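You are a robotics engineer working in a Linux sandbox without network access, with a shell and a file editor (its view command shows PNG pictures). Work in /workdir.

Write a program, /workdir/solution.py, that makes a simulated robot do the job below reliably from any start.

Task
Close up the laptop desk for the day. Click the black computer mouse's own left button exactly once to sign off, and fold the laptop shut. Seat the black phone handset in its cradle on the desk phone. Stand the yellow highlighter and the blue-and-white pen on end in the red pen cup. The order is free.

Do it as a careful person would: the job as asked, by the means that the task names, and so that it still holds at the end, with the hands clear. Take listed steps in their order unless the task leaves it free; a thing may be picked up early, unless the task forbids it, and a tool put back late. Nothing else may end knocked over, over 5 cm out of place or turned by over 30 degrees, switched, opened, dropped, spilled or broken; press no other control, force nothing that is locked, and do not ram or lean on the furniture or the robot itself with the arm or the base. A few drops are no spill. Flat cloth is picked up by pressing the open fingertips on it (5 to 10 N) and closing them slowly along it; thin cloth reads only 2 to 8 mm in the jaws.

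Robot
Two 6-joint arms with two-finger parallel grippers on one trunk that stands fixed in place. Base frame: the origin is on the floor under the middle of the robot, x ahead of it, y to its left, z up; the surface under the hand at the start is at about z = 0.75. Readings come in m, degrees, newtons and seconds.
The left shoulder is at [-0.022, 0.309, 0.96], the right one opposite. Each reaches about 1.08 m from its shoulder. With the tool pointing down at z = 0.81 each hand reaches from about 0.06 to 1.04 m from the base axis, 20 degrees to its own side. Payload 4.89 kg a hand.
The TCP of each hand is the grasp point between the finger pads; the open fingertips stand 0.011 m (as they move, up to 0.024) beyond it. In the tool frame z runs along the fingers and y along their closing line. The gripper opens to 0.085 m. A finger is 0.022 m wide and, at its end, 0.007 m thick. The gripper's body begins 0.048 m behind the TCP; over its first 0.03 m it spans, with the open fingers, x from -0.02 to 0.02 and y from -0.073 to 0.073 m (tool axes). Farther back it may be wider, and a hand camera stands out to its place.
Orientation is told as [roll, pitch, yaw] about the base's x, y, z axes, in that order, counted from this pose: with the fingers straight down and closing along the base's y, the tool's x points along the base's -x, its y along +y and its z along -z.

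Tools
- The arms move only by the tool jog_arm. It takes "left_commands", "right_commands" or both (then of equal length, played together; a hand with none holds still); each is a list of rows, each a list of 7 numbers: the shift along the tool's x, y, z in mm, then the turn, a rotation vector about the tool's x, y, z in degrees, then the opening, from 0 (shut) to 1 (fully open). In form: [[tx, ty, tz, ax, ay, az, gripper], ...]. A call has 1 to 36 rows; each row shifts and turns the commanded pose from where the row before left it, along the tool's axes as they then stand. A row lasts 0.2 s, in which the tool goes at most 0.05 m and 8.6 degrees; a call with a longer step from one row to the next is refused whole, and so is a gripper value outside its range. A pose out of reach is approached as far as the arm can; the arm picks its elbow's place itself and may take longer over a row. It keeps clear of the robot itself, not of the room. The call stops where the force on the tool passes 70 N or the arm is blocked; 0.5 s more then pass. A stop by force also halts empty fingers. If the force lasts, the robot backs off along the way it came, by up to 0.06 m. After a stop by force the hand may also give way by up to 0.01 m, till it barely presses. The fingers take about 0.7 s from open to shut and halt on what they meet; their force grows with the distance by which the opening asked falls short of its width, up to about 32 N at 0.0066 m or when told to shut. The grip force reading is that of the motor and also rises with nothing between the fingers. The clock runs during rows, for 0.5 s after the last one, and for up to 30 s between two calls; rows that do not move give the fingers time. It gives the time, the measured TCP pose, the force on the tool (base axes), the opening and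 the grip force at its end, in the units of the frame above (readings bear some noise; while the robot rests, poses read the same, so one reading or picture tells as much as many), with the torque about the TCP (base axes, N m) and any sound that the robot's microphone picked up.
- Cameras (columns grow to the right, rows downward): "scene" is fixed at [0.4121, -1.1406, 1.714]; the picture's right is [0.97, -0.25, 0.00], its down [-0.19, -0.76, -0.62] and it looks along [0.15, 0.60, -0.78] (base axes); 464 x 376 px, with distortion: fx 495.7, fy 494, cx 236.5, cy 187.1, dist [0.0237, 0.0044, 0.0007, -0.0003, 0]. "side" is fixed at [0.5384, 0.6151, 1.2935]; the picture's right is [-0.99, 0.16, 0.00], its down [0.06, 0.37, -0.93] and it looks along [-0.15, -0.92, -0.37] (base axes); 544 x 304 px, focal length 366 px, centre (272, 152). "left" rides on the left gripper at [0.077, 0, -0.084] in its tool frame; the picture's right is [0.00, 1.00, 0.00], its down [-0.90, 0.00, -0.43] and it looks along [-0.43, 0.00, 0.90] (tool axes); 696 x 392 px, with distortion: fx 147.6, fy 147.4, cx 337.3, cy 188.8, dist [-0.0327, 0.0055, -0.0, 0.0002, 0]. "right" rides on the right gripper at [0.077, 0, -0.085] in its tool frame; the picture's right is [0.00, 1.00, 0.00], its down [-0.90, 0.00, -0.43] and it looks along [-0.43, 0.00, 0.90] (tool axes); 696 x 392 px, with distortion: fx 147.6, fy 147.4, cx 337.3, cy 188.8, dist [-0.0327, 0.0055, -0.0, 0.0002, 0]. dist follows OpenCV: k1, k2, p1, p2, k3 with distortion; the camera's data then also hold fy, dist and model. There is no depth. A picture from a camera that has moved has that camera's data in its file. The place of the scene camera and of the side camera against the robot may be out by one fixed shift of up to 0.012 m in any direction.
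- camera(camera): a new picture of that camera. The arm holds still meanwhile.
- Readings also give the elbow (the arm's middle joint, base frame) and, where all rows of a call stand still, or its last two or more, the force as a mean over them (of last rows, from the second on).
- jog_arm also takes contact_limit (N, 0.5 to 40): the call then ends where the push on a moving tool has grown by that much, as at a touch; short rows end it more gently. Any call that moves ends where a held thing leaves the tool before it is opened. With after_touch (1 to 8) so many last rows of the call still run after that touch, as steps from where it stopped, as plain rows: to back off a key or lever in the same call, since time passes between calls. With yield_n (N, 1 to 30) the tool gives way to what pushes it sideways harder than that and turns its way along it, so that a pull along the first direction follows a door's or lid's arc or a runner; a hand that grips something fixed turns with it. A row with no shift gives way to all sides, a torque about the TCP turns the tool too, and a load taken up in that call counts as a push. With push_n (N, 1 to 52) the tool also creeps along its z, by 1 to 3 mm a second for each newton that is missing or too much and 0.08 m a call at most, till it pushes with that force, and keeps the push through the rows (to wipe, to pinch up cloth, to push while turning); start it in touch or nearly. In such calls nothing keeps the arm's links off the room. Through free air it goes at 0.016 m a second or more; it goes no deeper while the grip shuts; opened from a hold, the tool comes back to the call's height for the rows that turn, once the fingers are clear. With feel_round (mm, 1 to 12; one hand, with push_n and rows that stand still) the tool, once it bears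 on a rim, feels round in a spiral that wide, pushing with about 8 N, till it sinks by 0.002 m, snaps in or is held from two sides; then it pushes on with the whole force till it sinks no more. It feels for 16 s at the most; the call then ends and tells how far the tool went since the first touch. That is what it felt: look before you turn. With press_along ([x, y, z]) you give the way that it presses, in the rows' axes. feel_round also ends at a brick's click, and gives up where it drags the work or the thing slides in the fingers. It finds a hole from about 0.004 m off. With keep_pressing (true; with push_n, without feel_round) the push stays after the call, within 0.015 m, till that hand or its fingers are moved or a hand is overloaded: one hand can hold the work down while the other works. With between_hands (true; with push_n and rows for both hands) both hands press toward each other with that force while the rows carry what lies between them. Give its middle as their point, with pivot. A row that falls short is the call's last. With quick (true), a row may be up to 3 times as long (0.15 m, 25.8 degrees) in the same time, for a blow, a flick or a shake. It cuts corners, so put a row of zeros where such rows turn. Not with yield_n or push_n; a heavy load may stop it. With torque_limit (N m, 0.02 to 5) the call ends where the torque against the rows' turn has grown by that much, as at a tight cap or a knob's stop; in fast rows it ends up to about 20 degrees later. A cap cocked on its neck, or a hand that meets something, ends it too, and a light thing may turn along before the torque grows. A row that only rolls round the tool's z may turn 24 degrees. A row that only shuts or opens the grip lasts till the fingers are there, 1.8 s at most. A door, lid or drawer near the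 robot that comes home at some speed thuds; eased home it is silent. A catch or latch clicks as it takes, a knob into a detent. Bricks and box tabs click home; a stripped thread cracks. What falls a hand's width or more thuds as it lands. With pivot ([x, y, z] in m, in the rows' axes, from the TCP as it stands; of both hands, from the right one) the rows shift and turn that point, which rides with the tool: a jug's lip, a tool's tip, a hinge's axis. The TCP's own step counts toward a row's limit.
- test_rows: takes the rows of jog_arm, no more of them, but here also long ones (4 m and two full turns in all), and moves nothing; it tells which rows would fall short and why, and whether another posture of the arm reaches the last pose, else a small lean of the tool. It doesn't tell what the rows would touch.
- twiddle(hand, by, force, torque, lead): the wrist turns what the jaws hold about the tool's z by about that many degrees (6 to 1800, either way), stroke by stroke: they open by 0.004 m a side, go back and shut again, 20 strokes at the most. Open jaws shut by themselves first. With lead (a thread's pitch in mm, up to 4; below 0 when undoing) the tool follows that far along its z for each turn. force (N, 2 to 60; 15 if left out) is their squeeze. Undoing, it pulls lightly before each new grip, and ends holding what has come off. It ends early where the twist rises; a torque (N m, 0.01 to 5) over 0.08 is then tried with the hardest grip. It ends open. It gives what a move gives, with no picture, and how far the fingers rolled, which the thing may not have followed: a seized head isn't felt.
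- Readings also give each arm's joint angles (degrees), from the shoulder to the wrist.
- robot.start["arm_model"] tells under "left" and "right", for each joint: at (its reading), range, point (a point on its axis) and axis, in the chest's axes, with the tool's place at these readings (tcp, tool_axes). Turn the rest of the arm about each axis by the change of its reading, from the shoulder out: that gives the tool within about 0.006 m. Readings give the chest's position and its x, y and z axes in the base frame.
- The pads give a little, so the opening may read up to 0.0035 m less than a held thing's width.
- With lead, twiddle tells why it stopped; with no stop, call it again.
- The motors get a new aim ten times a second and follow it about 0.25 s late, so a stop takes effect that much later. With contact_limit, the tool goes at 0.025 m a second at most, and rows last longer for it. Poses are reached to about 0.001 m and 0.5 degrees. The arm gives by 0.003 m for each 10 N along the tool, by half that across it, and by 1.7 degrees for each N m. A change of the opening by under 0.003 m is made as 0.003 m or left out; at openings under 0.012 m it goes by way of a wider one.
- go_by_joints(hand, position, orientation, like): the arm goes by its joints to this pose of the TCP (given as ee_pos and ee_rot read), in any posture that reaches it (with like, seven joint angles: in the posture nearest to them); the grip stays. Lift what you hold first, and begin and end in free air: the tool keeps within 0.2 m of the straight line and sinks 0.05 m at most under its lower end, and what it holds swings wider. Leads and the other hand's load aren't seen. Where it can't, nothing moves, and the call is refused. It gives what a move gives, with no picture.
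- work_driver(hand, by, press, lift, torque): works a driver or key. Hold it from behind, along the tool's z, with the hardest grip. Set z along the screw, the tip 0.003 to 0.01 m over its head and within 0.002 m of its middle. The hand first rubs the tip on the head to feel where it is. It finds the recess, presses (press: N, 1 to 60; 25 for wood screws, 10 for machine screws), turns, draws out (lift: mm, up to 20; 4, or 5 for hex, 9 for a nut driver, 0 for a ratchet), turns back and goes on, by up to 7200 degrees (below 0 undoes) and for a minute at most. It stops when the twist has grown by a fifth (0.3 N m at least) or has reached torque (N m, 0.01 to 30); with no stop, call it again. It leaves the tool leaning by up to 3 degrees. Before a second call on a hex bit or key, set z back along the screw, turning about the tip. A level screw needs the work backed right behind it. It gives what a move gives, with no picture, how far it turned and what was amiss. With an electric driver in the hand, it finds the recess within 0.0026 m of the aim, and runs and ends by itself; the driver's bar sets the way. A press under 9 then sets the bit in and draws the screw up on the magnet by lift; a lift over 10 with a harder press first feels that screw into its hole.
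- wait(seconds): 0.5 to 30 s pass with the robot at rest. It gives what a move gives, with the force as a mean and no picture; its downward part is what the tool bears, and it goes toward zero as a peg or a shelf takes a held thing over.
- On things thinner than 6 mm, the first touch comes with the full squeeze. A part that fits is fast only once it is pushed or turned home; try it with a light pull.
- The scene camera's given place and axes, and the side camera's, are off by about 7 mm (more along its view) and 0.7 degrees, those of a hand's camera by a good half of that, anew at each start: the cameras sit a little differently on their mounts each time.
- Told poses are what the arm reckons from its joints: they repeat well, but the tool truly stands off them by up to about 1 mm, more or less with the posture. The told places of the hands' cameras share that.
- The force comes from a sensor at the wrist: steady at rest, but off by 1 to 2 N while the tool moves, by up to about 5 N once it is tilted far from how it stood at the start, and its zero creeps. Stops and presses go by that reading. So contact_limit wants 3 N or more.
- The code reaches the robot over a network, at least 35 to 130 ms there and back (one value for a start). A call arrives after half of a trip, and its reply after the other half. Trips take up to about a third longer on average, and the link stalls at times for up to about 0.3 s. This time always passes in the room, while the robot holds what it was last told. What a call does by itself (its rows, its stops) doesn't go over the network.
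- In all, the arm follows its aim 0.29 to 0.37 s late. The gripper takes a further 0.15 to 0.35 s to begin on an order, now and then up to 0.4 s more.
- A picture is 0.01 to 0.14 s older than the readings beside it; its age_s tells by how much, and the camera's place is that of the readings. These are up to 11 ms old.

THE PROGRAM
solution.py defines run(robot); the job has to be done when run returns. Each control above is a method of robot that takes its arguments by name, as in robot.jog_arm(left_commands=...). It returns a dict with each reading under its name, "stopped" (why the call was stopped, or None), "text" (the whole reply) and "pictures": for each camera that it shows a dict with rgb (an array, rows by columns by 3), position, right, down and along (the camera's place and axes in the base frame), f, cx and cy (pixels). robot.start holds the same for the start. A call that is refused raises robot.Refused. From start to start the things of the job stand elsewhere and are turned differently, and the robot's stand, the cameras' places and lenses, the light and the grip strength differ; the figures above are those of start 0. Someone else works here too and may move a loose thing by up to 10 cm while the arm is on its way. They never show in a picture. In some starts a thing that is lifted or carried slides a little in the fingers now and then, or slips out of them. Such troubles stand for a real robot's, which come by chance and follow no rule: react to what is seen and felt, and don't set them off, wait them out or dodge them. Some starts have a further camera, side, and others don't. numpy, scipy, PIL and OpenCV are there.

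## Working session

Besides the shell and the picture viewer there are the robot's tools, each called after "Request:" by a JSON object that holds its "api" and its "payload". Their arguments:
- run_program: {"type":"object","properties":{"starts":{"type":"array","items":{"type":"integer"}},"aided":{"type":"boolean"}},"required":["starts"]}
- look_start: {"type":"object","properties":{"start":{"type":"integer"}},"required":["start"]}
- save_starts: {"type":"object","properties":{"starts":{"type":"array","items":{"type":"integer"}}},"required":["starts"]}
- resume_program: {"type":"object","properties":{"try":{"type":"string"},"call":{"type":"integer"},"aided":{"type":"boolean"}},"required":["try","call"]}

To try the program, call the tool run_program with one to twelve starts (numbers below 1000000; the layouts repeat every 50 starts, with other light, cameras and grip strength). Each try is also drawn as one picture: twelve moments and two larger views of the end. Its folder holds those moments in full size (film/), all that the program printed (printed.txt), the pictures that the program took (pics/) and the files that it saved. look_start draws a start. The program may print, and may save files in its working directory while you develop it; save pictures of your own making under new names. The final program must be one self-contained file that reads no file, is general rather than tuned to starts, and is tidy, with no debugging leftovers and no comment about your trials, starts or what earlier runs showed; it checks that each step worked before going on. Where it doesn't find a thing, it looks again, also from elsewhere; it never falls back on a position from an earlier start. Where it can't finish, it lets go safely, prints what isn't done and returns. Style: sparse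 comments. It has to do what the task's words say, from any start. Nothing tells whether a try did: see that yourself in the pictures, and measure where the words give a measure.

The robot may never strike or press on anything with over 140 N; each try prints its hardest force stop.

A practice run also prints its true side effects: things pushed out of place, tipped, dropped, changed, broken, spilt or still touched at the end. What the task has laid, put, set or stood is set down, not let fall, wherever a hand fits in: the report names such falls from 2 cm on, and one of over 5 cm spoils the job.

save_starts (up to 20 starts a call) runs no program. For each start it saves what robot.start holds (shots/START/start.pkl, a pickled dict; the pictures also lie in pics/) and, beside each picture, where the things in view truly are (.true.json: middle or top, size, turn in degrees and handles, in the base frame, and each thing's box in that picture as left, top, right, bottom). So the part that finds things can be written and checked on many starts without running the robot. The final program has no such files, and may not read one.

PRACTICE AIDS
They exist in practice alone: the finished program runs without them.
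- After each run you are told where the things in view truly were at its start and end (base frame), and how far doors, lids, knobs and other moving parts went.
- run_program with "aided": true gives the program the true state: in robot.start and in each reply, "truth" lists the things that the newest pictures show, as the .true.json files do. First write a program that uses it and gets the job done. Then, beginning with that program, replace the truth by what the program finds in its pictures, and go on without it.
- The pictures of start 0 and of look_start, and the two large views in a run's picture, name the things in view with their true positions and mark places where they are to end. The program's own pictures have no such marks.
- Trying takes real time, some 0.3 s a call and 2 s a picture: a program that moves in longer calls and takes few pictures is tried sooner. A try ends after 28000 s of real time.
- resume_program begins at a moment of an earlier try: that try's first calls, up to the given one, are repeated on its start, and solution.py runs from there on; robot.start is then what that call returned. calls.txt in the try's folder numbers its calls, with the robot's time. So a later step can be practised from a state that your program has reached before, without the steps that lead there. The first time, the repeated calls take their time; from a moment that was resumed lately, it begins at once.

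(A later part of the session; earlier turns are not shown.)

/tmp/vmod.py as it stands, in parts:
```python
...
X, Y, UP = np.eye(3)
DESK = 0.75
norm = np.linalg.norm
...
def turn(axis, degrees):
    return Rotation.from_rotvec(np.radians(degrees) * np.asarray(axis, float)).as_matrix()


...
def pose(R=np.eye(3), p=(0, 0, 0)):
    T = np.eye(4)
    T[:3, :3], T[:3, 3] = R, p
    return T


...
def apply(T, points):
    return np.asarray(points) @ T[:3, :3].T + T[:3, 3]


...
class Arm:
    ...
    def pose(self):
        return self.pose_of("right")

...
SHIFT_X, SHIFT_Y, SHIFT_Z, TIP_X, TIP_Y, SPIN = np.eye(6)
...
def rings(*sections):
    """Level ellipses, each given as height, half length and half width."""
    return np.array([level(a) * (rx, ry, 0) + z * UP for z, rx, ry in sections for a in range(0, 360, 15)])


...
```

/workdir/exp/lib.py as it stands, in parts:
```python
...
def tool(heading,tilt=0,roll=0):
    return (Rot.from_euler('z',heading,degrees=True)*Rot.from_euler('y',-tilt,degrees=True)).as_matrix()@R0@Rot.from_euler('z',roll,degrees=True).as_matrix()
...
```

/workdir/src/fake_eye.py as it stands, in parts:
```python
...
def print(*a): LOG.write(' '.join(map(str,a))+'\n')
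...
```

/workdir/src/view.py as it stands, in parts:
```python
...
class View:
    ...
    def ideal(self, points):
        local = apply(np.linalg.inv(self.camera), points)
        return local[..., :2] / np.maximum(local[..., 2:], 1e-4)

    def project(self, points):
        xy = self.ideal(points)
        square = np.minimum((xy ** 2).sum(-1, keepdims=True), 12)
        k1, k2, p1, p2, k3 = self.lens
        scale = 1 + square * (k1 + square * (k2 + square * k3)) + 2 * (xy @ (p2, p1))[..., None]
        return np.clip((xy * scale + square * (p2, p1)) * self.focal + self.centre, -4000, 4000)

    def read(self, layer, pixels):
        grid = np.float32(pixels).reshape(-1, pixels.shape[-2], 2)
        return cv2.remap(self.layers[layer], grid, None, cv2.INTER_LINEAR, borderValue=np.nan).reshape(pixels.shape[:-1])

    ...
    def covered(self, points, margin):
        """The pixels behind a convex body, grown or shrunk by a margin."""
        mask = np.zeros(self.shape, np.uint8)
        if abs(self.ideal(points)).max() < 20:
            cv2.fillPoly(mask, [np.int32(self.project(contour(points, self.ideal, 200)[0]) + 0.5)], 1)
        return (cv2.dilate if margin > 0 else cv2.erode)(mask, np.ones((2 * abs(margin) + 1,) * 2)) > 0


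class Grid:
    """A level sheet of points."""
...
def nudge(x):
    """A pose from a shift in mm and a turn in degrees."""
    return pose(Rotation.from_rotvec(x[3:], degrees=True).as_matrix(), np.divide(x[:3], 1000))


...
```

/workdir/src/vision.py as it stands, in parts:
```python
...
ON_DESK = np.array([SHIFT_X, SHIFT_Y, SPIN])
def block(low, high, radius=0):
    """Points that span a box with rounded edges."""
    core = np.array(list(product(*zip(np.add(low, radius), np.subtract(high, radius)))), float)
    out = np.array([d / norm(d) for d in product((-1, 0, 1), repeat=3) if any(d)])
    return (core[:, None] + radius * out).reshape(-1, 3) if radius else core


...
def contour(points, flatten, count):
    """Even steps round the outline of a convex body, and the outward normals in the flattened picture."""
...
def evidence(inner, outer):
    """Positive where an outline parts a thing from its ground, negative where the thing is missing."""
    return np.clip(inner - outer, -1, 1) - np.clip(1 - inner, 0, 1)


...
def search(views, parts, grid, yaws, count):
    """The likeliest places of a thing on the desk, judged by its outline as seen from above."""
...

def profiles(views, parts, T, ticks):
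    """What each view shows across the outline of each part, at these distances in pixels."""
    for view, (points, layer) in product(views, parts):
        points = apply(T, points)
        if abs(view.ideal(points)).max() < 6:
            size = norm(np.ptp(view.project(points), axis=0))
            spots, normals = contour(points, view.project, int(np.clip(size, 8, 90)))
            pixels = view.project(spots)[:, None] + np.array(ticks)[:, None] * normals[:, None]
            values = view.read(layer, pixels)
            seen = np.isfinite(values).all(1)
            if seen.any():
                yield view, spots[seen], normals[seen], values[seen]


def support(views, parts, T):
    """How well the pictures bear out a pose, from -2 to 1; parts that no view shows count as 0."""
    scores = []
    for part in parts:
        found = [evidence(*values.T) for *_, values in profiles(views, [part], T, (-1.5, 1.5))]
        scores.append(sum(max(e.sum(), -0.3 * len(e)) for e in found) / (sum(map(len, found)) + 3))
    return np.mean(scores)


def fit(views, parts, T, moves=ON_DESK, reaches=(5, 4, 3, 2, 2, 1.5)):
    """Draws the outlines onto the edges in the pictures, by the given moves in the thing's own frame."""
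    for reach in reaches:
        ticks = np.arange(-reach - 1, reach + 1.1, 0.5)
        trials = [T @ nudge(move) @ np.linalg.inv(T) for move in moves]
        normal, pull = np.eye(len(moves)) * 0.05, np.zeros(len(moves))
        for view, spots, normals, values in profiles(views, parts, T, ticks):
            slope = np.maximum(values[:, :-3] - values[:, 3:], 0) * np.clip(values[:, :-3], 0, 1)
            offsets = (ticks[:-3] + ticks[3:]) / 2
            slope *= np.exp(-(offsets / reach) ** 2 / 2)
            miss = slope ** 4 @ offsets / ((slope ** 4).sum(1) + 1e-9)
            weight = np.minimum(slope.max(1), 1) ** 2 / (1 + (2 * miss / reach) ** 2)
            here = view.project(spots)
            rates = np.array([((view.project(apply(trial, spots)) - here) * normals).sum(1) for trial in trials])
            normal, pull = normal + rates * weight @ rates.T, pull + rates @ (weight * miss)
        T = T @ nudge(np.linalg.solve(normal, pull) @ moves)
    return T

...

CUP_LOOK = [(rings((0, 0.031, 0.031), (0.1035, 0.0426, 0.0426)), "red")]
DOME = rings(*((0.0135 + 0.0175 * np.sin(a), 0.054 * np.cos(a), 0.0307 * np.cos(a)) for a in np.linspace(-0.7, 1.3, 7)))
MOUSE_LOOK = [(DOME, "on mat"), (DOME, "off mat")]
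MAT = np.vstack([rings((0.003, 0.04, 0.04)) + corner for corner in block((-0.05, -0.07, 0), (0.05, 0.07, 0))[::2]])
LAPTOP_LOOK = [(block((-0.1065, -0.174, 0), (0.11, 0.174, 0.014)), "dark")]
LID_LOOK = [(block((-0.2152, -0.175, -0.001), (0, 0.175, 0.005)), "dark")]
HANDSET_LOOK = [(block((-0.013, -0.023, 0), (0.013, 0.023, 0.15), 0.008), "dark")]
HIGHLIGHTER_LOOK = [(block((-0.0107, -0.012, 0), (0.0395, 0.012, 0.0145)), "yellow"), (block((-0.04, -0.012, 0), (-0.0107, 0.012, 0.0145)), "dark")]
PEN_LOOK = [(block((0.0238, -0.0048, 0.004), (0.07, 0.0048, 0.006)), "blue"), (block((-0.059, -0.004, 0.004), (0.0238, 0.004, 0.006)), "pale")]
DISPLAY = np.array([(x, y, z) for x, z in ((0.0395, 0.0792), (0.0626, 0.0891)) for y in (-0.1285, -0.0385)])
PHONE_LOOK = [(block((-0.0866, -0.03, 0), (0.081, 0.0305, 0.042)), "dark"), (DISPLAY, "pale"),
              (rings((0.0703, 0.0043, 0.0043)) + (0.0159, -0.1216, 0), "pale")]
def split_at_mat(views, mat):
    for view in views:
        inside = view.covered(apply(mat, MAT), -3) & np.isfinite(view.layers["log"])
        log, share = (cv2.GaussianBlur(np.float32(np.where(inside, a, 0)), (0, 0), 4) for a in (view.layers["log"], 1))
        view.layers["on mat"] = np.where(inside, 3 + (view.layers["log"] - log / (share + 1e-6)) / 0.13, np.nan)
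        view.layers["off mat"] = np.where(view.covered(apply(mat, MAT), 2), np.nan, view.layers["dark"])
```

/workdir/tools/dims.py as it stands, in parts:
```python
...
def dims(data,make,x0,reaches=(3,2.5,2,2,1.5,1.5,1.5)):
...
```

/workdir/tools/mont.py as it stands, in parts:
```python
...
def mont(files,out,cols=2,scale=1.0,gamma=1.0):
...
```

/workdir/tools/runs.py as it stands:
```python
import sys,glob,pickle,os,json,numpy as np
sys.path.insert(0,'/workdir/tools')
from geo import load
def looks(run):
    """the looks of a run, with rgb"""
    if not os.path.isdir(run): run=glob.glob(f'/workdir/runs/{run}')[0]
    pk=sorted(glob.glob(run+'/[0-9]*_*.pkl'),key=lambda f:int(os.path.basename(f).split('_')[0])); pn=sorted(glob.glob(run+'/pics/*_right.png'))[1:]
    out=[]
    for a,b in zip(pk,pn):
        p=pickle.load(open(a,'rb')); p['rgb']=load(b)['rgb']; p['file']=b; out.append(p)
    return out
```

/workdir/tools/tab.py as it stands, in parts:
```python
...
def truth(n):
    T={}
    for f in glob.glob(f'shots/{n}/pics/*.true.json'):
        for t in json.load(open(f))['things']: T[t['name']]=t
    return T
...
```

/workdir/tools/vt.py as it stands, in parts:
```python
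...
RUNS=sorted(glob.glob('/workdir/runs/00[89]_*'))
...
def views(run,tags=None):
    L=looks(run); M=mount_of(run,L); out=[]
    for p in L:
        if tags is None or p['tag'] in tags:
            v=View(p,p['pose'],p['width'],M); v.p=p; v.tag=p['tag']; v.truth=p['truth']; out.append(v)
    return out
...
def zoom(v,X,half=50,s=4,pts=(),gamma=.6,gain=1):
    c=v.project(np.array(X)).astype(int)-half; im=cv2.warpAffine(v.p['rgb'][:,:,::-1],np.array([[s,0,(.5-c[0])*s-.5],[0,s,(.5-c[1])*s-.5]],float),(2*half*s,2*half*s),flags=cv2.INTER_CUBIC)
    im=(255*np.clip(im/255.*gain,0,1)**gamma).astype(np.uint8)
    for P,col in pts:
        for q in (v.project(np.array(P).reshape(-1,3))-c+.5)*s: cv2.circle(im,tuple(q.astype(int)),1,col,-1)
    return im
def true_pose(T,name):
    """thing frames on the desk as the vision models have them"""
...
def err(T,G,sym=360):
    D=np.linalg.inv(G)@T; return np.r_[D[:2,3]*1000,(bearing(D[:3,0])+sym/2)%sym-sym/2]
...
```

```bash
cd /workdir && python3 - <<'E'
s=open('src/vision.py').read()
a=s.index('def profiles('); b=s.index('CUP_LOOK')
s=s[:a]+'''def profiles(views, parts, T, ticks):
    """What each view shows across the outline of each part, at these distances in pixels."""
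    for view, (points, layer) in product(views, parts):
        points = apply(T, points)
        if abs(view.ideal(points)).max() < 6:
            size = norm(np.ptp(view.project(points), axis=0))
            spots, normals = contour(points, view.project, int(np.clip(size, 8, 120)))
            values = view.read(layer, view.project(spots)[:, None] + ticks[:, None] * normals[:, None])
            seen = np.isfinite(values[:, abs(ticks) < 2]).all(1)
            if seen.any():
                yield view, spots[seen], normals[seen], values[seen]


def support(views, parts, T):
    """How well the pictures bear out a pose, from -0.3 to 1; a part that no view shows counts as 0."""
    scores = []
    for part in parts:
        found = [evidence(*values.T) for *_, values in profiles(views, [part], T, np.array([-1.5, 1.5]))]
        scores.append(sum(max(e.sum(), -0.3 * len(e)) for e in found) / (sum(map(len, found)) + 3))
    return np.mean(scores)


def fit(views, parts, T, moves=ON_DESK, reaches=(3, 2, 1.2, 0.7, 0.4)):
    """Moves a thing, in its own frame, till its outlines lie on the edges in the pictures."""
    steps = np.array(list(product((0, -0.33, 0.33, -0.67, 0.67, -1, 1), repeat=len(moves))))
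    for reach in reaches:
        middle = int(12 * reach) + 8
        trials = [T @ nudge(move) @ np.linalg.inv(T) for move in moves]
        rates, gains = [], []
        for view, spots, normals, values in profiles(views, parts, T, np.arange(-middle - 4, middle + 5) / 4):
            shifts = view.project(np.array([apply(trial, spots) for trial in trials])) - view.project(spots)
            rates.append((shifts * normals).sum(2).T)
            slope = np.nan_to_num((values[:, :-8] - values[:, 8:]) * np.clip(values[:, :-8], 0, 1))
            gains.append(slope / np.maximum(abs(slope).max(1, keepdims=True), 1))
        if not rates:
            break
        rates, gains = np.vstack(rates), np.vstack(gains)
        tries = reach * steps @ np.linalg.inv(np.linalg.cholesky(rates.T @ rates / len(rates) + 0.01 * np.eye(len(moves))))
        cells = np.clip(np.rint(4 * tries @ rates.T).astype(int) + middle, 0, 2 * middle)
        T = T @ nudge(tries[gains[np.arange(len(gains)), cells].sum(1).argmax()] @ moves)
    return T


def locate(views, parts, grid, yaws, count=8):
    """The best supported pose of a thing on the desk, and its support."""
    rough = [fit(views, parts, T, reaches=(4, 2)) for T in search(views, parts, grid, yaws, count)]
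    T = fit(views, parts, max(rough, key=lambda T: support(views, parts, T)))
    return T, support(views, parts, T)


'''+s[b:]
s=s.replace('(0.0135 + 0.0175 * np.sin(a), 0.054 * np.cos(a)','(0.014 + 0.0187 * np.sin(a), 0.0536 * np.cos(a)')
s=s.replace('block((-0.013, -0.023, 0), (0.013, 0.023, 0.15), 0.008)','block((-0.0117, -0.0216, -0.002), (0.0117, 0.0216, 0.148), 0.007)')
s=s.replace('block((-0.1065, -0.174, 0), (0.11, 0.174, 0.014))','block((-0.106, -0.174, 0), (0.111, 0.174, 0.013))').replace('block((-0.2152, -0.175, -0.001), (0, 0.175, 0.005))','block((-0.215, -0.175, 0), (0, 0.175, 0.005))')
s=s.replace('block((-0.0866, -0.03, 0), (0.081, 0.0305, 0.042))','block((-0.0862, -0.03, 0), (0.0805, 0.0301, 0.042))')
open('src/vision.py','w').write(s)
E
cat > tools/vtest.py <<'E'
import sys; sys.path.insert(0,'/workdir/tools')
from vt import *
rng=np.random.default_rng(0)
J={'cup':(CUP_LOOK,[0],1,.004),'mouse':(MOUSE_LOOK[:1],range(-90,90,10),180,.0025),'phone':(PHONE_LOOK,range(-90,91,5),360,.004),'handset':(HANDSET_LOOK,range(0,180,20),180,.004),'highlighter':(HIGHLIGHTER_LOOK,range(0,360,12),360,.004),'pen':(PEN_LOOK,range(0,360,5),360,.004),'laptop':(LAPTOP_LOOK,range(-30,31,3),360,.004)}
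name=sys.argv[1]; parts,yaws,sym,step=J[name]; out={r:'' for r in RUNS}
for run in RUNS:
  for tag in sys.argv[2:]:
    V=views(run,(tag,))[:{'survey':6,'handset':3,'mouse':3}.get(tag,1)]
    if not V: continue
    tr=true_pose(V[-1].truth,name); t=time.time()
    if name=='mouse': split_at_mat(V,fit(V,[(MAT,'dark')],true_pose(V[-1].truth,'mat')))
    c=tr[:2,3]+rng.uniform(-.05,.05,2); G=Grid(c-.16,c+.16,step) if tag!='survey' or name=='mouse' else Grid((0.2,-1.0),(1.05,0.2),step)
    C=search(V,parts,G,list(yaws),12)
    C2=[fit(V,parts,T,reaches=(4,2)) for T in C]; S=np.array([support(V,parts,T) for T in C2])
    good=np.array([norm(err(T,tr,sym)[:2])<15 for T in C2]); T=fit(V,parts,C2[S.argmax()])
    out[run]+=' | r%s %.2f/%5.2f %-18s'%(good.argmax() if good.any() else '-',support(V,parts,T),S[~good].max(initial=-1),err(T,tr,sym))
  print(run[-7:],out[run],'%.1fs'%(time.time()-t))
E
python3 tools/vtest.py mouse survey mouse 'mouse hover'; python3 tools/vtest.py handset survey handset 'handset hover'; python3 tools/vtest.py phone survey phone 'cradle over'
```

```text
_start0  | r0 0.52/ 0.25 [ 0.9 -1.2  0. ]   | r0 0.34/ 0.18 [ 0.6 -0.4 -0.8]   | r0 0.45/ 0.44 [-16.9 -30.3  58.4] 0.1s
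_start1  | r0 0.45/ 0.37 [-0.9 -1.8 -4.9]   | r0 0.62/ 0.19 [ 0.6 -0.8 -0.7]   | r0 0.51/ 0.29 [-0.1 -0.7 -1.3]   0.1s
_start2  | r0 0.69/ 0.37 [ 0.7 -2.6 -2.4]   | r0 0.64/ 0.17 [ 0.8 -1.   0.5]   | r1 0.59/ 0.36 [ 1.4 -0.7 -1.4]   0.1s
start11  | r0 0.58/ 0.30 [-0.6 -1.  -1.8]   | r0 0.40/ 0.20 [ 0.2  0.  -0.6]   | r1 0.31/ 0.28 [  3.7 -10.2  24. ] 0.1s
start12  | r0 0.42/ 0.34 [-3.2 -3.9 -5.7]   | r0 0.34/ 0.21 [-0.  -0.5  0.9]   | r1 0.55/ 0.28 [ 0.9 -1.9  1.4]   0.2s
start13  | r0 0.47/ 0.28 [-1.   0.7 -0.6]   | r0 0.59/ 0.19 [-0.6  1.  -0.5]   | r2 0.35/ 0.23 [ 1.2 -6.9 17.6]   0.2s
_start3  | r0 0.38/ 0.31 [ 0.1 -1.5 -0.8]   | r0 0.62/ 0.18 [ 0.4 -0.9 -0.5]   | r0 0.29/ 0.29 [ -8.2   1.7 -10.6] 0.1s
_start4  | r0 0.57/ 0.31 [-1.1 -1.1 -3.5]   | r0 0.61/ 0.21 [ 0.1 -0.5  0. ]   | r0 0.48/ 0.35 [-0.2 -0.4  0.1]   0.1s
_start5  | r0 0.65/ 0.29 [ 0.7 -1.3 -2. ]   | r0 0.64/ 0.23 [ 1.3 -0.5 -0.9]   | r1 0.64/ 0.32 [ 0.8 -0.5 -0.1]   0.1s
_start6  | r0 0.59/ 0.29 [ 0.4  0.3 -1.2]   | r0 0.51/ 0.13 [ 0.4  0.9 -0.4]   | r0 0.34/ 0.27 [-0.2  1.3 -1. ]   0.1s
_start7  | r0 0.18/ 0.28 [0.6 1.1 1.1]      | r0 0.64/ 0.24 [-0.3  0.9  0. ]   | r1 0.56/ 0.35 [-0.1  1.5 -0.6]   0.2s
_start8  | r0 0.47/ 0.27 [ 1.  -0.2 -0.3]   | r0 0.66/ 0.18 [ 0.8 -0.3  0. ]   | r1 0.30/ 0.34 [ 16.8 -21.1  67.4] 0.1s
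_start9  | r0 0.62/ 0.44 [-0.8 -2.2 -2.8]   | r0 0.71/ 0.23 [-0.3 -0.4  0. ]   | r0 0.30/ 0.32 [-18.5 -27.8  59.1] 0.1s
_start0  | r1 0.79/ 0.42 [ 1.3 -0.7  2. ]   | r1 0.76/ 0.25 [ 0.3 -1.1  0.4]   | r3 0.78/ 0.33 [-0.5 -0.8  2. ]   0.1s
_start1  | r0 0.66/ 0.34 [-2.9  4.1  5.4]   | r0 0.71/ 0.18 [-0.9  0.6  0.6]   | r1 0.82/ 0.45 [ 0.4  0.6 -1. ]   0.1s
_start2  | r0 0.67/ 0.27 [-0.2 -2.4 -0.9]   | r0 0.66/ 0.18 [-0.4 -1.5  0.4]   | r3 0.66/ 0.27 [ 0.2 -1.2  0.5]   0.1s
start11  | r7 0.92/ 0.29 [ 0.8 -0.5 -1.2]   | r0 0.88/ 0.27 [-0.1 -0.1 -0.6]   | r2 0.84/ 0.37 [ 0.2 -0.4  0.3]   0.1s
start12  | r4 0.72/ 0.36 [-0.6  0.8 34.5]   | r0 0.71/ 0.35 [ 2.1 -0.2 -1.4]   | r1 0.58/ 0.47 [-9.7 -3.  48.9]   0.1s
start13  | r0 0.59/ 0.26 [0.7 0.9 2.8]      | r0 0.80/ 0.17 [-0.4  1.3 -1.7]   | r5 0.84/ 0.46 [-0.5  1.6  0.4]   0.1s
_start3  | r0 0.80/ 0.33 [-0.5  1.1 -0.9]   | r0 0.85/ 0.16 [ 0.4  0.6 -3.4]   | r1 0.69/ 0.59 [ 0.1  1.5 -0.9]   0.1s
_start4  | r- 0.27/ 0.29 [ 276.2 -188.    86.3] | r3 0.61/ 0.21 [ 0.2 -0.9 -2.4]   | r6 0.91/ 0.40 [ 0.3 -0.4  0.5]   0.1s
_start5  | r3 0.72/ 0.31 [-1.2  0.4  0.5]   | r0 0.74/ 0.18 [-0.9 -0.6 -1.7]   | r2 0.74/ 0.44 [-0.1 -0.  -1.1]   0.1s
_start6  | r0 0.33/ 0.35 [249.2 154.7 -12.7] | r0 0.52/ 0.04 [-0.1  1.2  0.4]   | r5 0.54/ 0.28 [ 0.7  1.5 -1. ]   0.1s
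_start7  | r1 0.78/ 0.25 [ 1.  -0.3  3.6]   | r0 0.67/ 0.17 [ 1.   0.4 -0.4]   | r2 0.70/ 0.39 [-0.4 -0.3 15.1]   0.1s
_start8  | r8 0.58/ 0.39 [ 1.5 -0.3  2.1]   | r3 0.68/ 0.18 [0.5 0.3 0.3]      | r3 0.85/ 0.16 [ 1.  -0.5 -0.1]   0.1s
_start9  | r0 0.72/ 0.28 [ 0.7 -0.6  2.7]   | r0 0.94/ 0.25 [-0.5 -0.2 -2.9]   | r1 0.89/ 0.30 [-0.6 -0.2 -0.9]   0.1s
_start0  | r0 0.68/ 0.19 [-1.6  1.1  0.3]   | r0 0.70/ 0.30 [-0.3  1.9  0.2]   0.6s
_start1  | r0 0.76/ 0.19 [ 2.  -1.7  0.1]   | r0 0.80/ 0.27 [-0.7  1.2  0.7]   | r0 0.63/ 0.37 [-0.5  1.1  0.7]   0.3s
_start2  | r0 0.79/ 0.24 [ 0.7 -1.8  0.6]   | r0 0.76/ 0.27 [-1.7  1.5  0.4]   | r0 0.74/ 0.34 [-1.   1.3  0.3]   0.3s
start11  | r0 0.65/ 0.19 [ 7.  -3.9  0.1]   | r0 0.72/ 0.25 [-0.9  0.1  0.3]   | r0 0.73/ 0.37 [ 2.4 -1.2 -1.2]   0.3s
start12  | r0 0.72/ 0.25 [ 3.6 -0.6  0.6]   | r0 0.79/ 0.25 [-1.5 -1.2  0.7]   | r0 0.65/ 0.30 [-0.2 -0.8  0.4]   0.3s
start13  | r0 0.77/ 0.19 [-2.7 -1.4  0.4]   | r0 0.72/ 0.39 [-2.7  0.2  0.1]   | r0 0.72/ 0.18 [-2.5  0.2  1. ]   0.3s
_start3  | r0 0.80/ 0.20 [-0.1 -1.5  0.1]   | r0 0.77/ 0.17 [-0.4  0.1  0.3]   | r0 0.70/ 0.27 [ 1.  -0.1  0.2]   0.3s
_start4  | r0 0.77/ 0.23 [-3.  -2.8  1.1]   | r0 0.75/ 0.20 [-2.7 -0.4  0.6]   | r0 0.71/ 0.27 [-1.3 -0.5  0.9]   0.2s
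_start5  | r0 0.73/ 0.24 [-4.5  0.7  0.2]   | r0 0.75/ 0.27 [-2.1  1.8  0.5]   | r0 0.71/ 0.26 [-0.2  1.5  0.1]   0.3s
_start6  | r0 0.70/ 0.19 [ 0.1 -1.   0.1]   | r0 0.68/ 0.19 [-0.8  1.6  0.3]   | r0 0.73/ 0.26 [ 1.2  0.2 -0.7]   0.2s
_start7  | r0 0.78/ 0.12 [-3.6 -1.  -0.1]   | r0 0.83/ 0.27 [-3.8 -0.2  0.6]   | r0 0.73/ 0.35 [-3.   0.3  0.2]   0.3s
_start8  | r0 0.63/ 0.24 [-4.8  0.6  0.9]   | r0 0.81/ 0.18 [-1.7  0.2  0.5]   | r0 0.69/ 0.41 [-1.   0.5  0. ]   0.2s
_start9  | r0 0.81/ 0.19 [ 0.8 -2.   0.6]   | r0 0.76/ 0.20 [-0.5  0.6  0.3]   | r0 0.70/ 0.24 [ 1.2  0.5 -0.4]   0.3s
```

```bash
cd /workdir
cat > /tmp/a.py <<'E'
import sys; sys.path.insert(0,'/workdir/tools')
from vt import *
ims=[]
for run in RUNS[1:]:
    V=views(run,('cup over','cup in','cup after','cup end')); T=V[-1].truth; c=np.array(T['pen cup']['centre'])
    print(run[-8:],[(k,T[k]['tilt'],T[k]['foot_top_z']) for k in('highlighter','pen')])
    if len(ims)<35: ims+=[zoom(v,c+.03*UP,64,2) for v in V][:7]
mont(ims,'v/a.png',7,1)
E
python3 /tmp/a.py; grep -h "tilt\|^cup" runs/009_start*/log.txt | cut -c1-150 | grep -v moved | head -24
```

```text
8_start1 [('highlighter', 164, [0.762, 0.836]), ('pen', 11, [0.754, 0.893])]
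8_start2 [('highlighter', 166, [0.762, 0.837]), ('pen', 12, [0.754, 0.893])]
_start11 [('highlighter', 163, [0.762, 0.836]), ('pen', 11, [0.754, 0.893])]
_start12 [('highlighter', 163, [0.762, 0.836]), ('pen', 11, [0.754, 0.893])]
_start13 [('highlighter', 163, [0.762, 0.836]), ('pen', 11, [0.754, 0.893])]
9_start3 [('highlighter', 180, [0.762, 0.835]), ('pen', 11, [0.754, 0.894])]
9_start4 [('highlighter', 164, [0.762, 0.836]), ('pen', 10, [0.754, 0.893])]
9_start5 [('highlighter', 166, [0.762, 0.837]), ('pen', 10, [0.754, 0.893])]
9_start6 [('highlighter', 163, [0.762, 0.836]), ('pen', 11, [0.754, 0.893])]
9_start7 [('highlighter', 163, [0.762, 0.836]), ('pen', 11, [0.754, 0.893])]
9_start8 [('highlighter', 162, [0.762, 0.836]), ('pen', 11, [0.754, 0.893])]
9_start9 [('highlighter', 164, [0.762, 0.836]), ('pen', 11, [0.754, 0.893])]
highlighter tilt 60 sign 1 drop 0.0 heading 100 33
cup True [-0.4  0.1  0.1] [ 0.0004 -0.0011 -0.0019] stopped in row 18 (right hand): the force on the tool changed by as much as was asked; the command
pen tilt 40 sign 1 drop 0.006 heading 300 20
cup False [ 2.9  0.8 -1.3] [ 0.0005 -0.0008 -0.0011] None
highlighter tilt 60 sign 1 drop 0.0 heading 320 32
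cup False [-0.4 -0.5  0.4] [-0.0007  0.0007 -0.0023] None
pen tilt 40 sign 1 drop 0.006 heading 120 11
cup False [ 0.2 -0.5 -0.2] [ 0.0001 -0.0011 -0.0017] None
highlighter tilt 60 sign 1 drop 0.0 heading 320 30
cup True [ 0.5 -0.9  1.6] [-0.001   0.0008 -0.0021] stopped in row 18 (right hand): the force on the tool changed by as much as was asked; the command
pen tilt 40 sign 1 drop 0.006 heading 120 12
cup False [ 1.8  1.5 -2.7] [-0.0004  0.0012 -0.0004] None
highlighter tilt 60 sign 1 drop 0.0 heading 320 30
cup True [-0.5  0.6  0.1] [-0.001   0.0007  0.0019] stopped in row 16 (right hand): the force on the tool changed by as much as was asked; the command
pen tilt 40 sign 1 drop 0.006 heading 120 12
pen tilt 40 sign -1 drop 0.006 heading 120 12
cup False [1.7 0.2 1. ] [-0.0015  0.0004  0.0003] None
SETBACK handset lies {'name': 'phone handset', 'centre': [0.842, -0.809, 0.867], 'size': [0.046, 0.026, 0.15], 'yaw': -149.0, 'tilt': 12, 'foot_top_z'
SETBACK handset lies {'name': 'phone handset', 'centre': [0.842, -0.809, 0.867], 'size': [0.046, 0.026, 0.15], 'yaw': -149.0, 'tilt': 12, 'foot_top_z'
SETBACK handset lies {'name': 'phone handset', 'centre': [0.842, -0.809, 0.867], 'size': [0.046, 0.026, 0.15], 'yaw': -149.0, 'tilt': 12, 'foot_top_z'
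highlighter tilt 60 sign 1 drop 0.0 heading 300 24
highlighter tilt 50 sign -1 drop 0.006 heading 300 24
cup True [-0.5  1.1  1.6] [-0.0004  0.001   0.0007] stopped in row 16 (right hand): the force on the tool changed by as much as was asked; the command
pen tilt 40 sign 1 drop 0.006 heading 120 15
```

View /workdir/v/a.png

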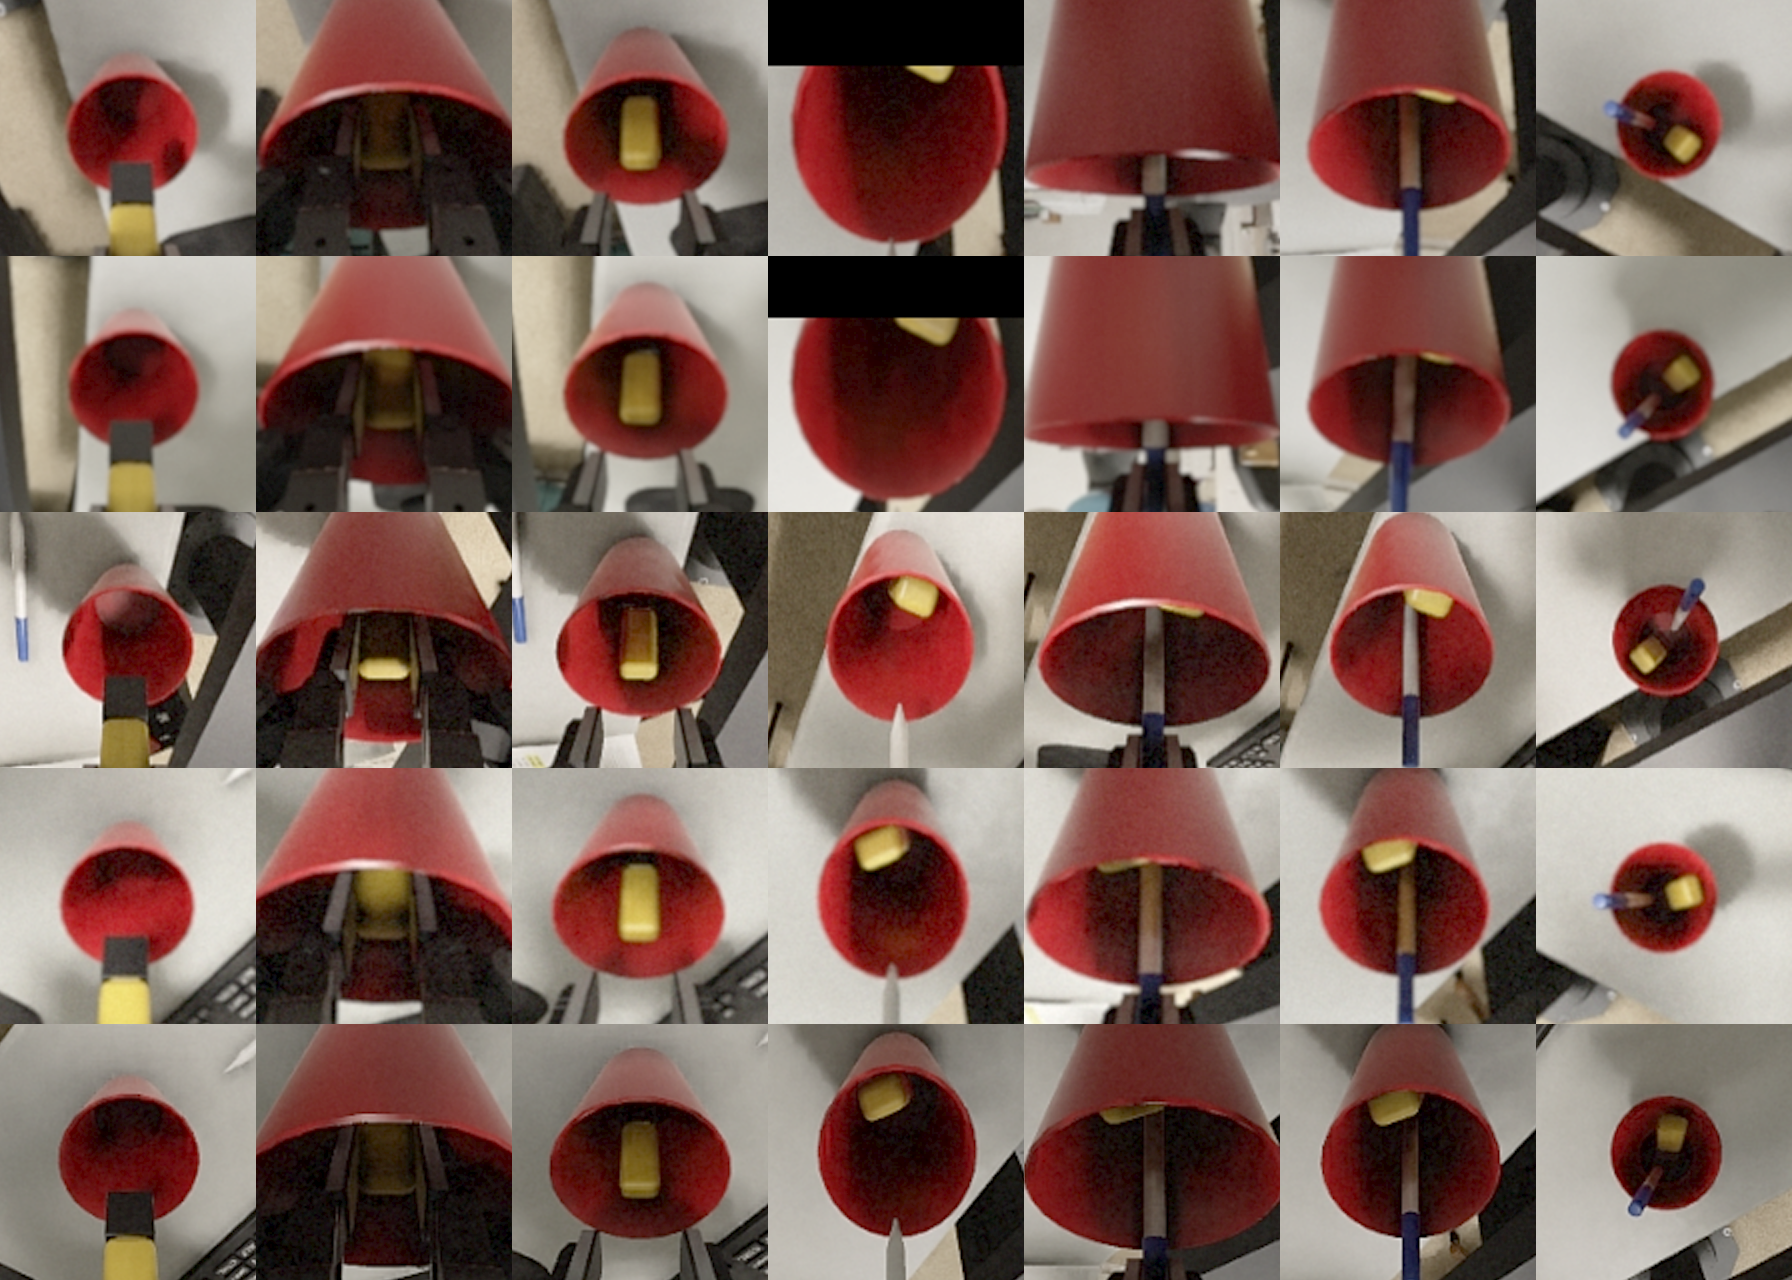

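```bash
cd /workdir && cat > /tmp/a.py <<'E'
import sys; sys.path.insert(0,'/workdir/tools')
from vt import *
rng=np.random.default_rng(1)
for run in RUNS:
    V=views(run,('handset hover','handset shut','handset lifted','cradle before','cradle over'))
    S=[v for v in V if v.tag=='handset shut']
    if not S: continue
    G=np.linalg.inv(S[-1].tool)@true_pose(S[-1].truth,'handset')
    if G[2,0]*0+ (G[:3,0]@(-X))<0: G=G@pose(turn(UP,180))
    s=run[-8:]
    for v in V[-3:]:
        parts=[(apply(G,p),l) for p,l in HANDSET_LOOK]
        t=v.truth['phone handset']; H=v.tool@G; dc=(np.array(t['centre'])-apply(H,.075*UP))@H[:3,:3]*1000
        T=fit([v],parts,v.tool,np.array([SHIFT_X,SHIFT_Z,TIP_Y]),(4,3,2,1.2,.7,.4)); D=np.linalg.inv(H)@T@G
        s+=' | %s true c %s fit foot %s c %s %.2f'%(v.tag[-6:],dc[[0,2]].round(),D[[0,2],3]*1000,(apply(D,.075*UP)-.075*UP)[[0,2]]*1000,support([v],parts,T))
    print(s)
for run in RUNS[1:]:
    V=views(run,('cup','cup after','cup end')); s=run[-8:]
    for v in V:
        c=np.r_[v.truth['pen cup']['centre'][:2],DESK]; m=v.covered(rings((.02,.03,.03),(.145,.045,.045))+c,1); k=(norm(v.origin-c-.1*UP)/v.focal[0]*1000)**2
        s+=' | %s y%4d b%4d'%(v.tag[4:],k*(v.layers['yellow'][m]>.5).sum(),k*(v.layers['blue'][m]>.5).sum())
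    print(s)
E
python3 /tmp/a.py
```

```text
8_start0 |  hover true c [  1. -60.] fit foot [-8.5 17.1] c [-5.6 17. ] -0.07 | t shut true c [-0.  0.] fit foot [-0.9 -1. ] c [ 0.7 -1. ] 0.76 | lifted true c [ -0. -61.] fit foot [7.5 1.6] c [9.9 1.5] 0.19
8_start1 | lifted true c [-0. -2.] fit foot [ 2. -2.] c [ 1.6 -2. ] 0.95 | before true c [-1. -5.] fit foot [-29.9  -1.1] c [-12.6  -3.1] 0.66 | e over true c [-0. -5.] fit foot [10.5  2.3] c [-0.9  1.4] 0.51
8_start2 | lifted true c [ 0. -0.] fit foot [ 2.2 -3.5] c [ 2.3 -3.5] 0.81 | before true c [-0. -6.] fit foot [-31.4   0.4] c [-15.8  -1.3] 0.54 | e over true c [ 0. -6.] fit foot [-49.3   0.3] c [-17.6  -6.8] 0.59
_start11 | lifted true c [0. 0.] fit foot [-0. -0.] c [-0. -0.] 0.96 | before true c [0. 0.] fit foot [-35.1   1.5] c [-9.1 -3.2] 0.54 | e over true c [ 1. -1.] fit foot [9.3 7. ] c [-0.1  6.4] 0.57
_start12 | lifted true c [-0.  0.] fit foot [ 4.1 -6.5] c [ 6.5 -6.6] 0.73 | before true c [-0.  0.] fit foot [16.1  2.3] c [7.  1.7] 0.55 | e over true c [0. 0.] fit foot [18.2  5.4] c [4.7 4.2] 0.52
_start13 | lifted true c [-0.  0.] fit foot [-0.1  1.7] c [-0.7  1.7] 0.86 | before true c [-0.  0.] fit foot [4.2 6.3] c [-1.5  6. ] 0.51 | e over true c [0. 1.] fit foot [4.6 7.4] c [-2.1  7.1] 0.58
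9_start3 | lifted true c [-0. -0.] fit foot [-2.7  8.7] c [-6.6  8.6] 0.48 | before true c [-0.  1.] fit foot [-33.6   5.3] c [-14.4   2.8] 0.62 | e over true c [-1. -0.] fit foot [-40.5   4.9] c [-15.4   0.5] 0.52
9_start4 | lifted true c [-0.  0.] fit foot [ 2.2 -1.9] c [ 1.3 -1.9] 0.88 | before true c [ 1. -7.] fit foot [15.3 -0.4] c [ 4.5 -1.2] 0.48 | e over true c [-1. -5.] fit foot [10.5  0.1] c [ 2.3 -0.3] 0.55
9_start5 | lifted true c [ 1. -0.] fit foot [0.3 3.6] c [-2.2  3.6] 0.87 | before true c [ 0. -9.] fit foot [-33.    1.1] c [-13.2  -1.6] 0.40 | e over true c [ 1. -9.] fit foot [-60.6  12. ] c [-17.8  -1.4] 0.45
9_start6 | lifted true c [-0.  1.] fit foot [10.  -1.5] c [ 6.3 -1.6] 0.68 | before true c [-0. -0.] fit foot [-34.1   4.1] c [-13.1   1.1] 0.57 | e over true c [ 0. -1.] fit foot [-40.4   5.8] c [-15.5   1.5] 0.61
9_start7 | lifted true c [0. 0.] fit foot [-0.5 -0.1] c [-0.5 -0.1] 0.90 | before true c [ 0. -1.] fit foot [-33.2   3.1] c [-10.9  -0.3] 0.66 | e over true c [0. 0.] fit foot [7.7 2.4] c [-0.4  1.9] 0.56
9_start8 | lifted true c [-0.  0.] fit foot [-0.3 -0. ] c [ 0.5 -0. ] 0.81 | before true c [-1. -0.] fit foot [-9.1  6. ] c [-10.8   6. ] 0.50 | e over true c [-1. -0.] fit foot [-13.3   4.1] c [-10.3   4.1] 0.61
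9_start9 | lifted true c [0. 0.] fit foot [-0.7  2.6] c [-2.3  2.6] 0.96 | before true c [1. 0.] fit foot [10.1  7.3] c [0.9 6.7] 0.49 | e over true c [ 1. -1.] fit foot [-39.4   5.7] c [-15.9   1.9] 0.53
8_start1 |  y 163 b   0 | after y 811 b   0 |  y 858 b   0 | after y 123 b 305 | end y 892 b 271
8_start2 |  y 216 b   0 | after y 781 b   0 |  y 730 b   0 | after y  66 b 383 | end y 890 b 186
_start11 |  y  97 b   0 | after y 611 b   0 |  y 549 b   0 | after y 395 b 279 | end y 634 b 215
_start12 |  y   0 b   0 | after y 846 b   0 |  y 749 b   0 | after y1348 b 325 | end y 870 b 227
_start13 |  y   0 b   0 | after y 655 b   0 |  y 445 b   0 | after y 698 b 373 | end y 585 b 227
9_start3 |  y   0 b   0 | after y 611 b   0 |  y 414 b   0 |  y 432 b   0 | after y 657 b 386 | end y 458 b 242
9_start4 |  y   0 b   0 |  y   2 b   0 | after y 693 b   0 |  y 711 b   0 | after y 530 b 338 | end y 755 b 210
9_start5 |  y  28 b   0 | after y 448 b   3 |  y 470 b   0 | after y 445 b 349 | end y 535 b 238
9_start6 |  y   0 b   0 |  y   0 b   0 | after y 756 b   0 |  y 627 b   0 | after y 683 b 362 | end y 656 b 251
9_start7 |  y  47 b   0 | after y 749 b   0 |  y 774 b   0 | after y 517 b 341 | end y 753 b 247
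9_start8 |  y 181 b   0 | after y 762 b   0 |  y 861 b   0 | after y 518 b 292 | end y 790 b 275
9_start9 |  y  26 b   0 | after y 730 b   0 |  y 528 b   0 | after y 418 b 440 | end y 643 b 284
```

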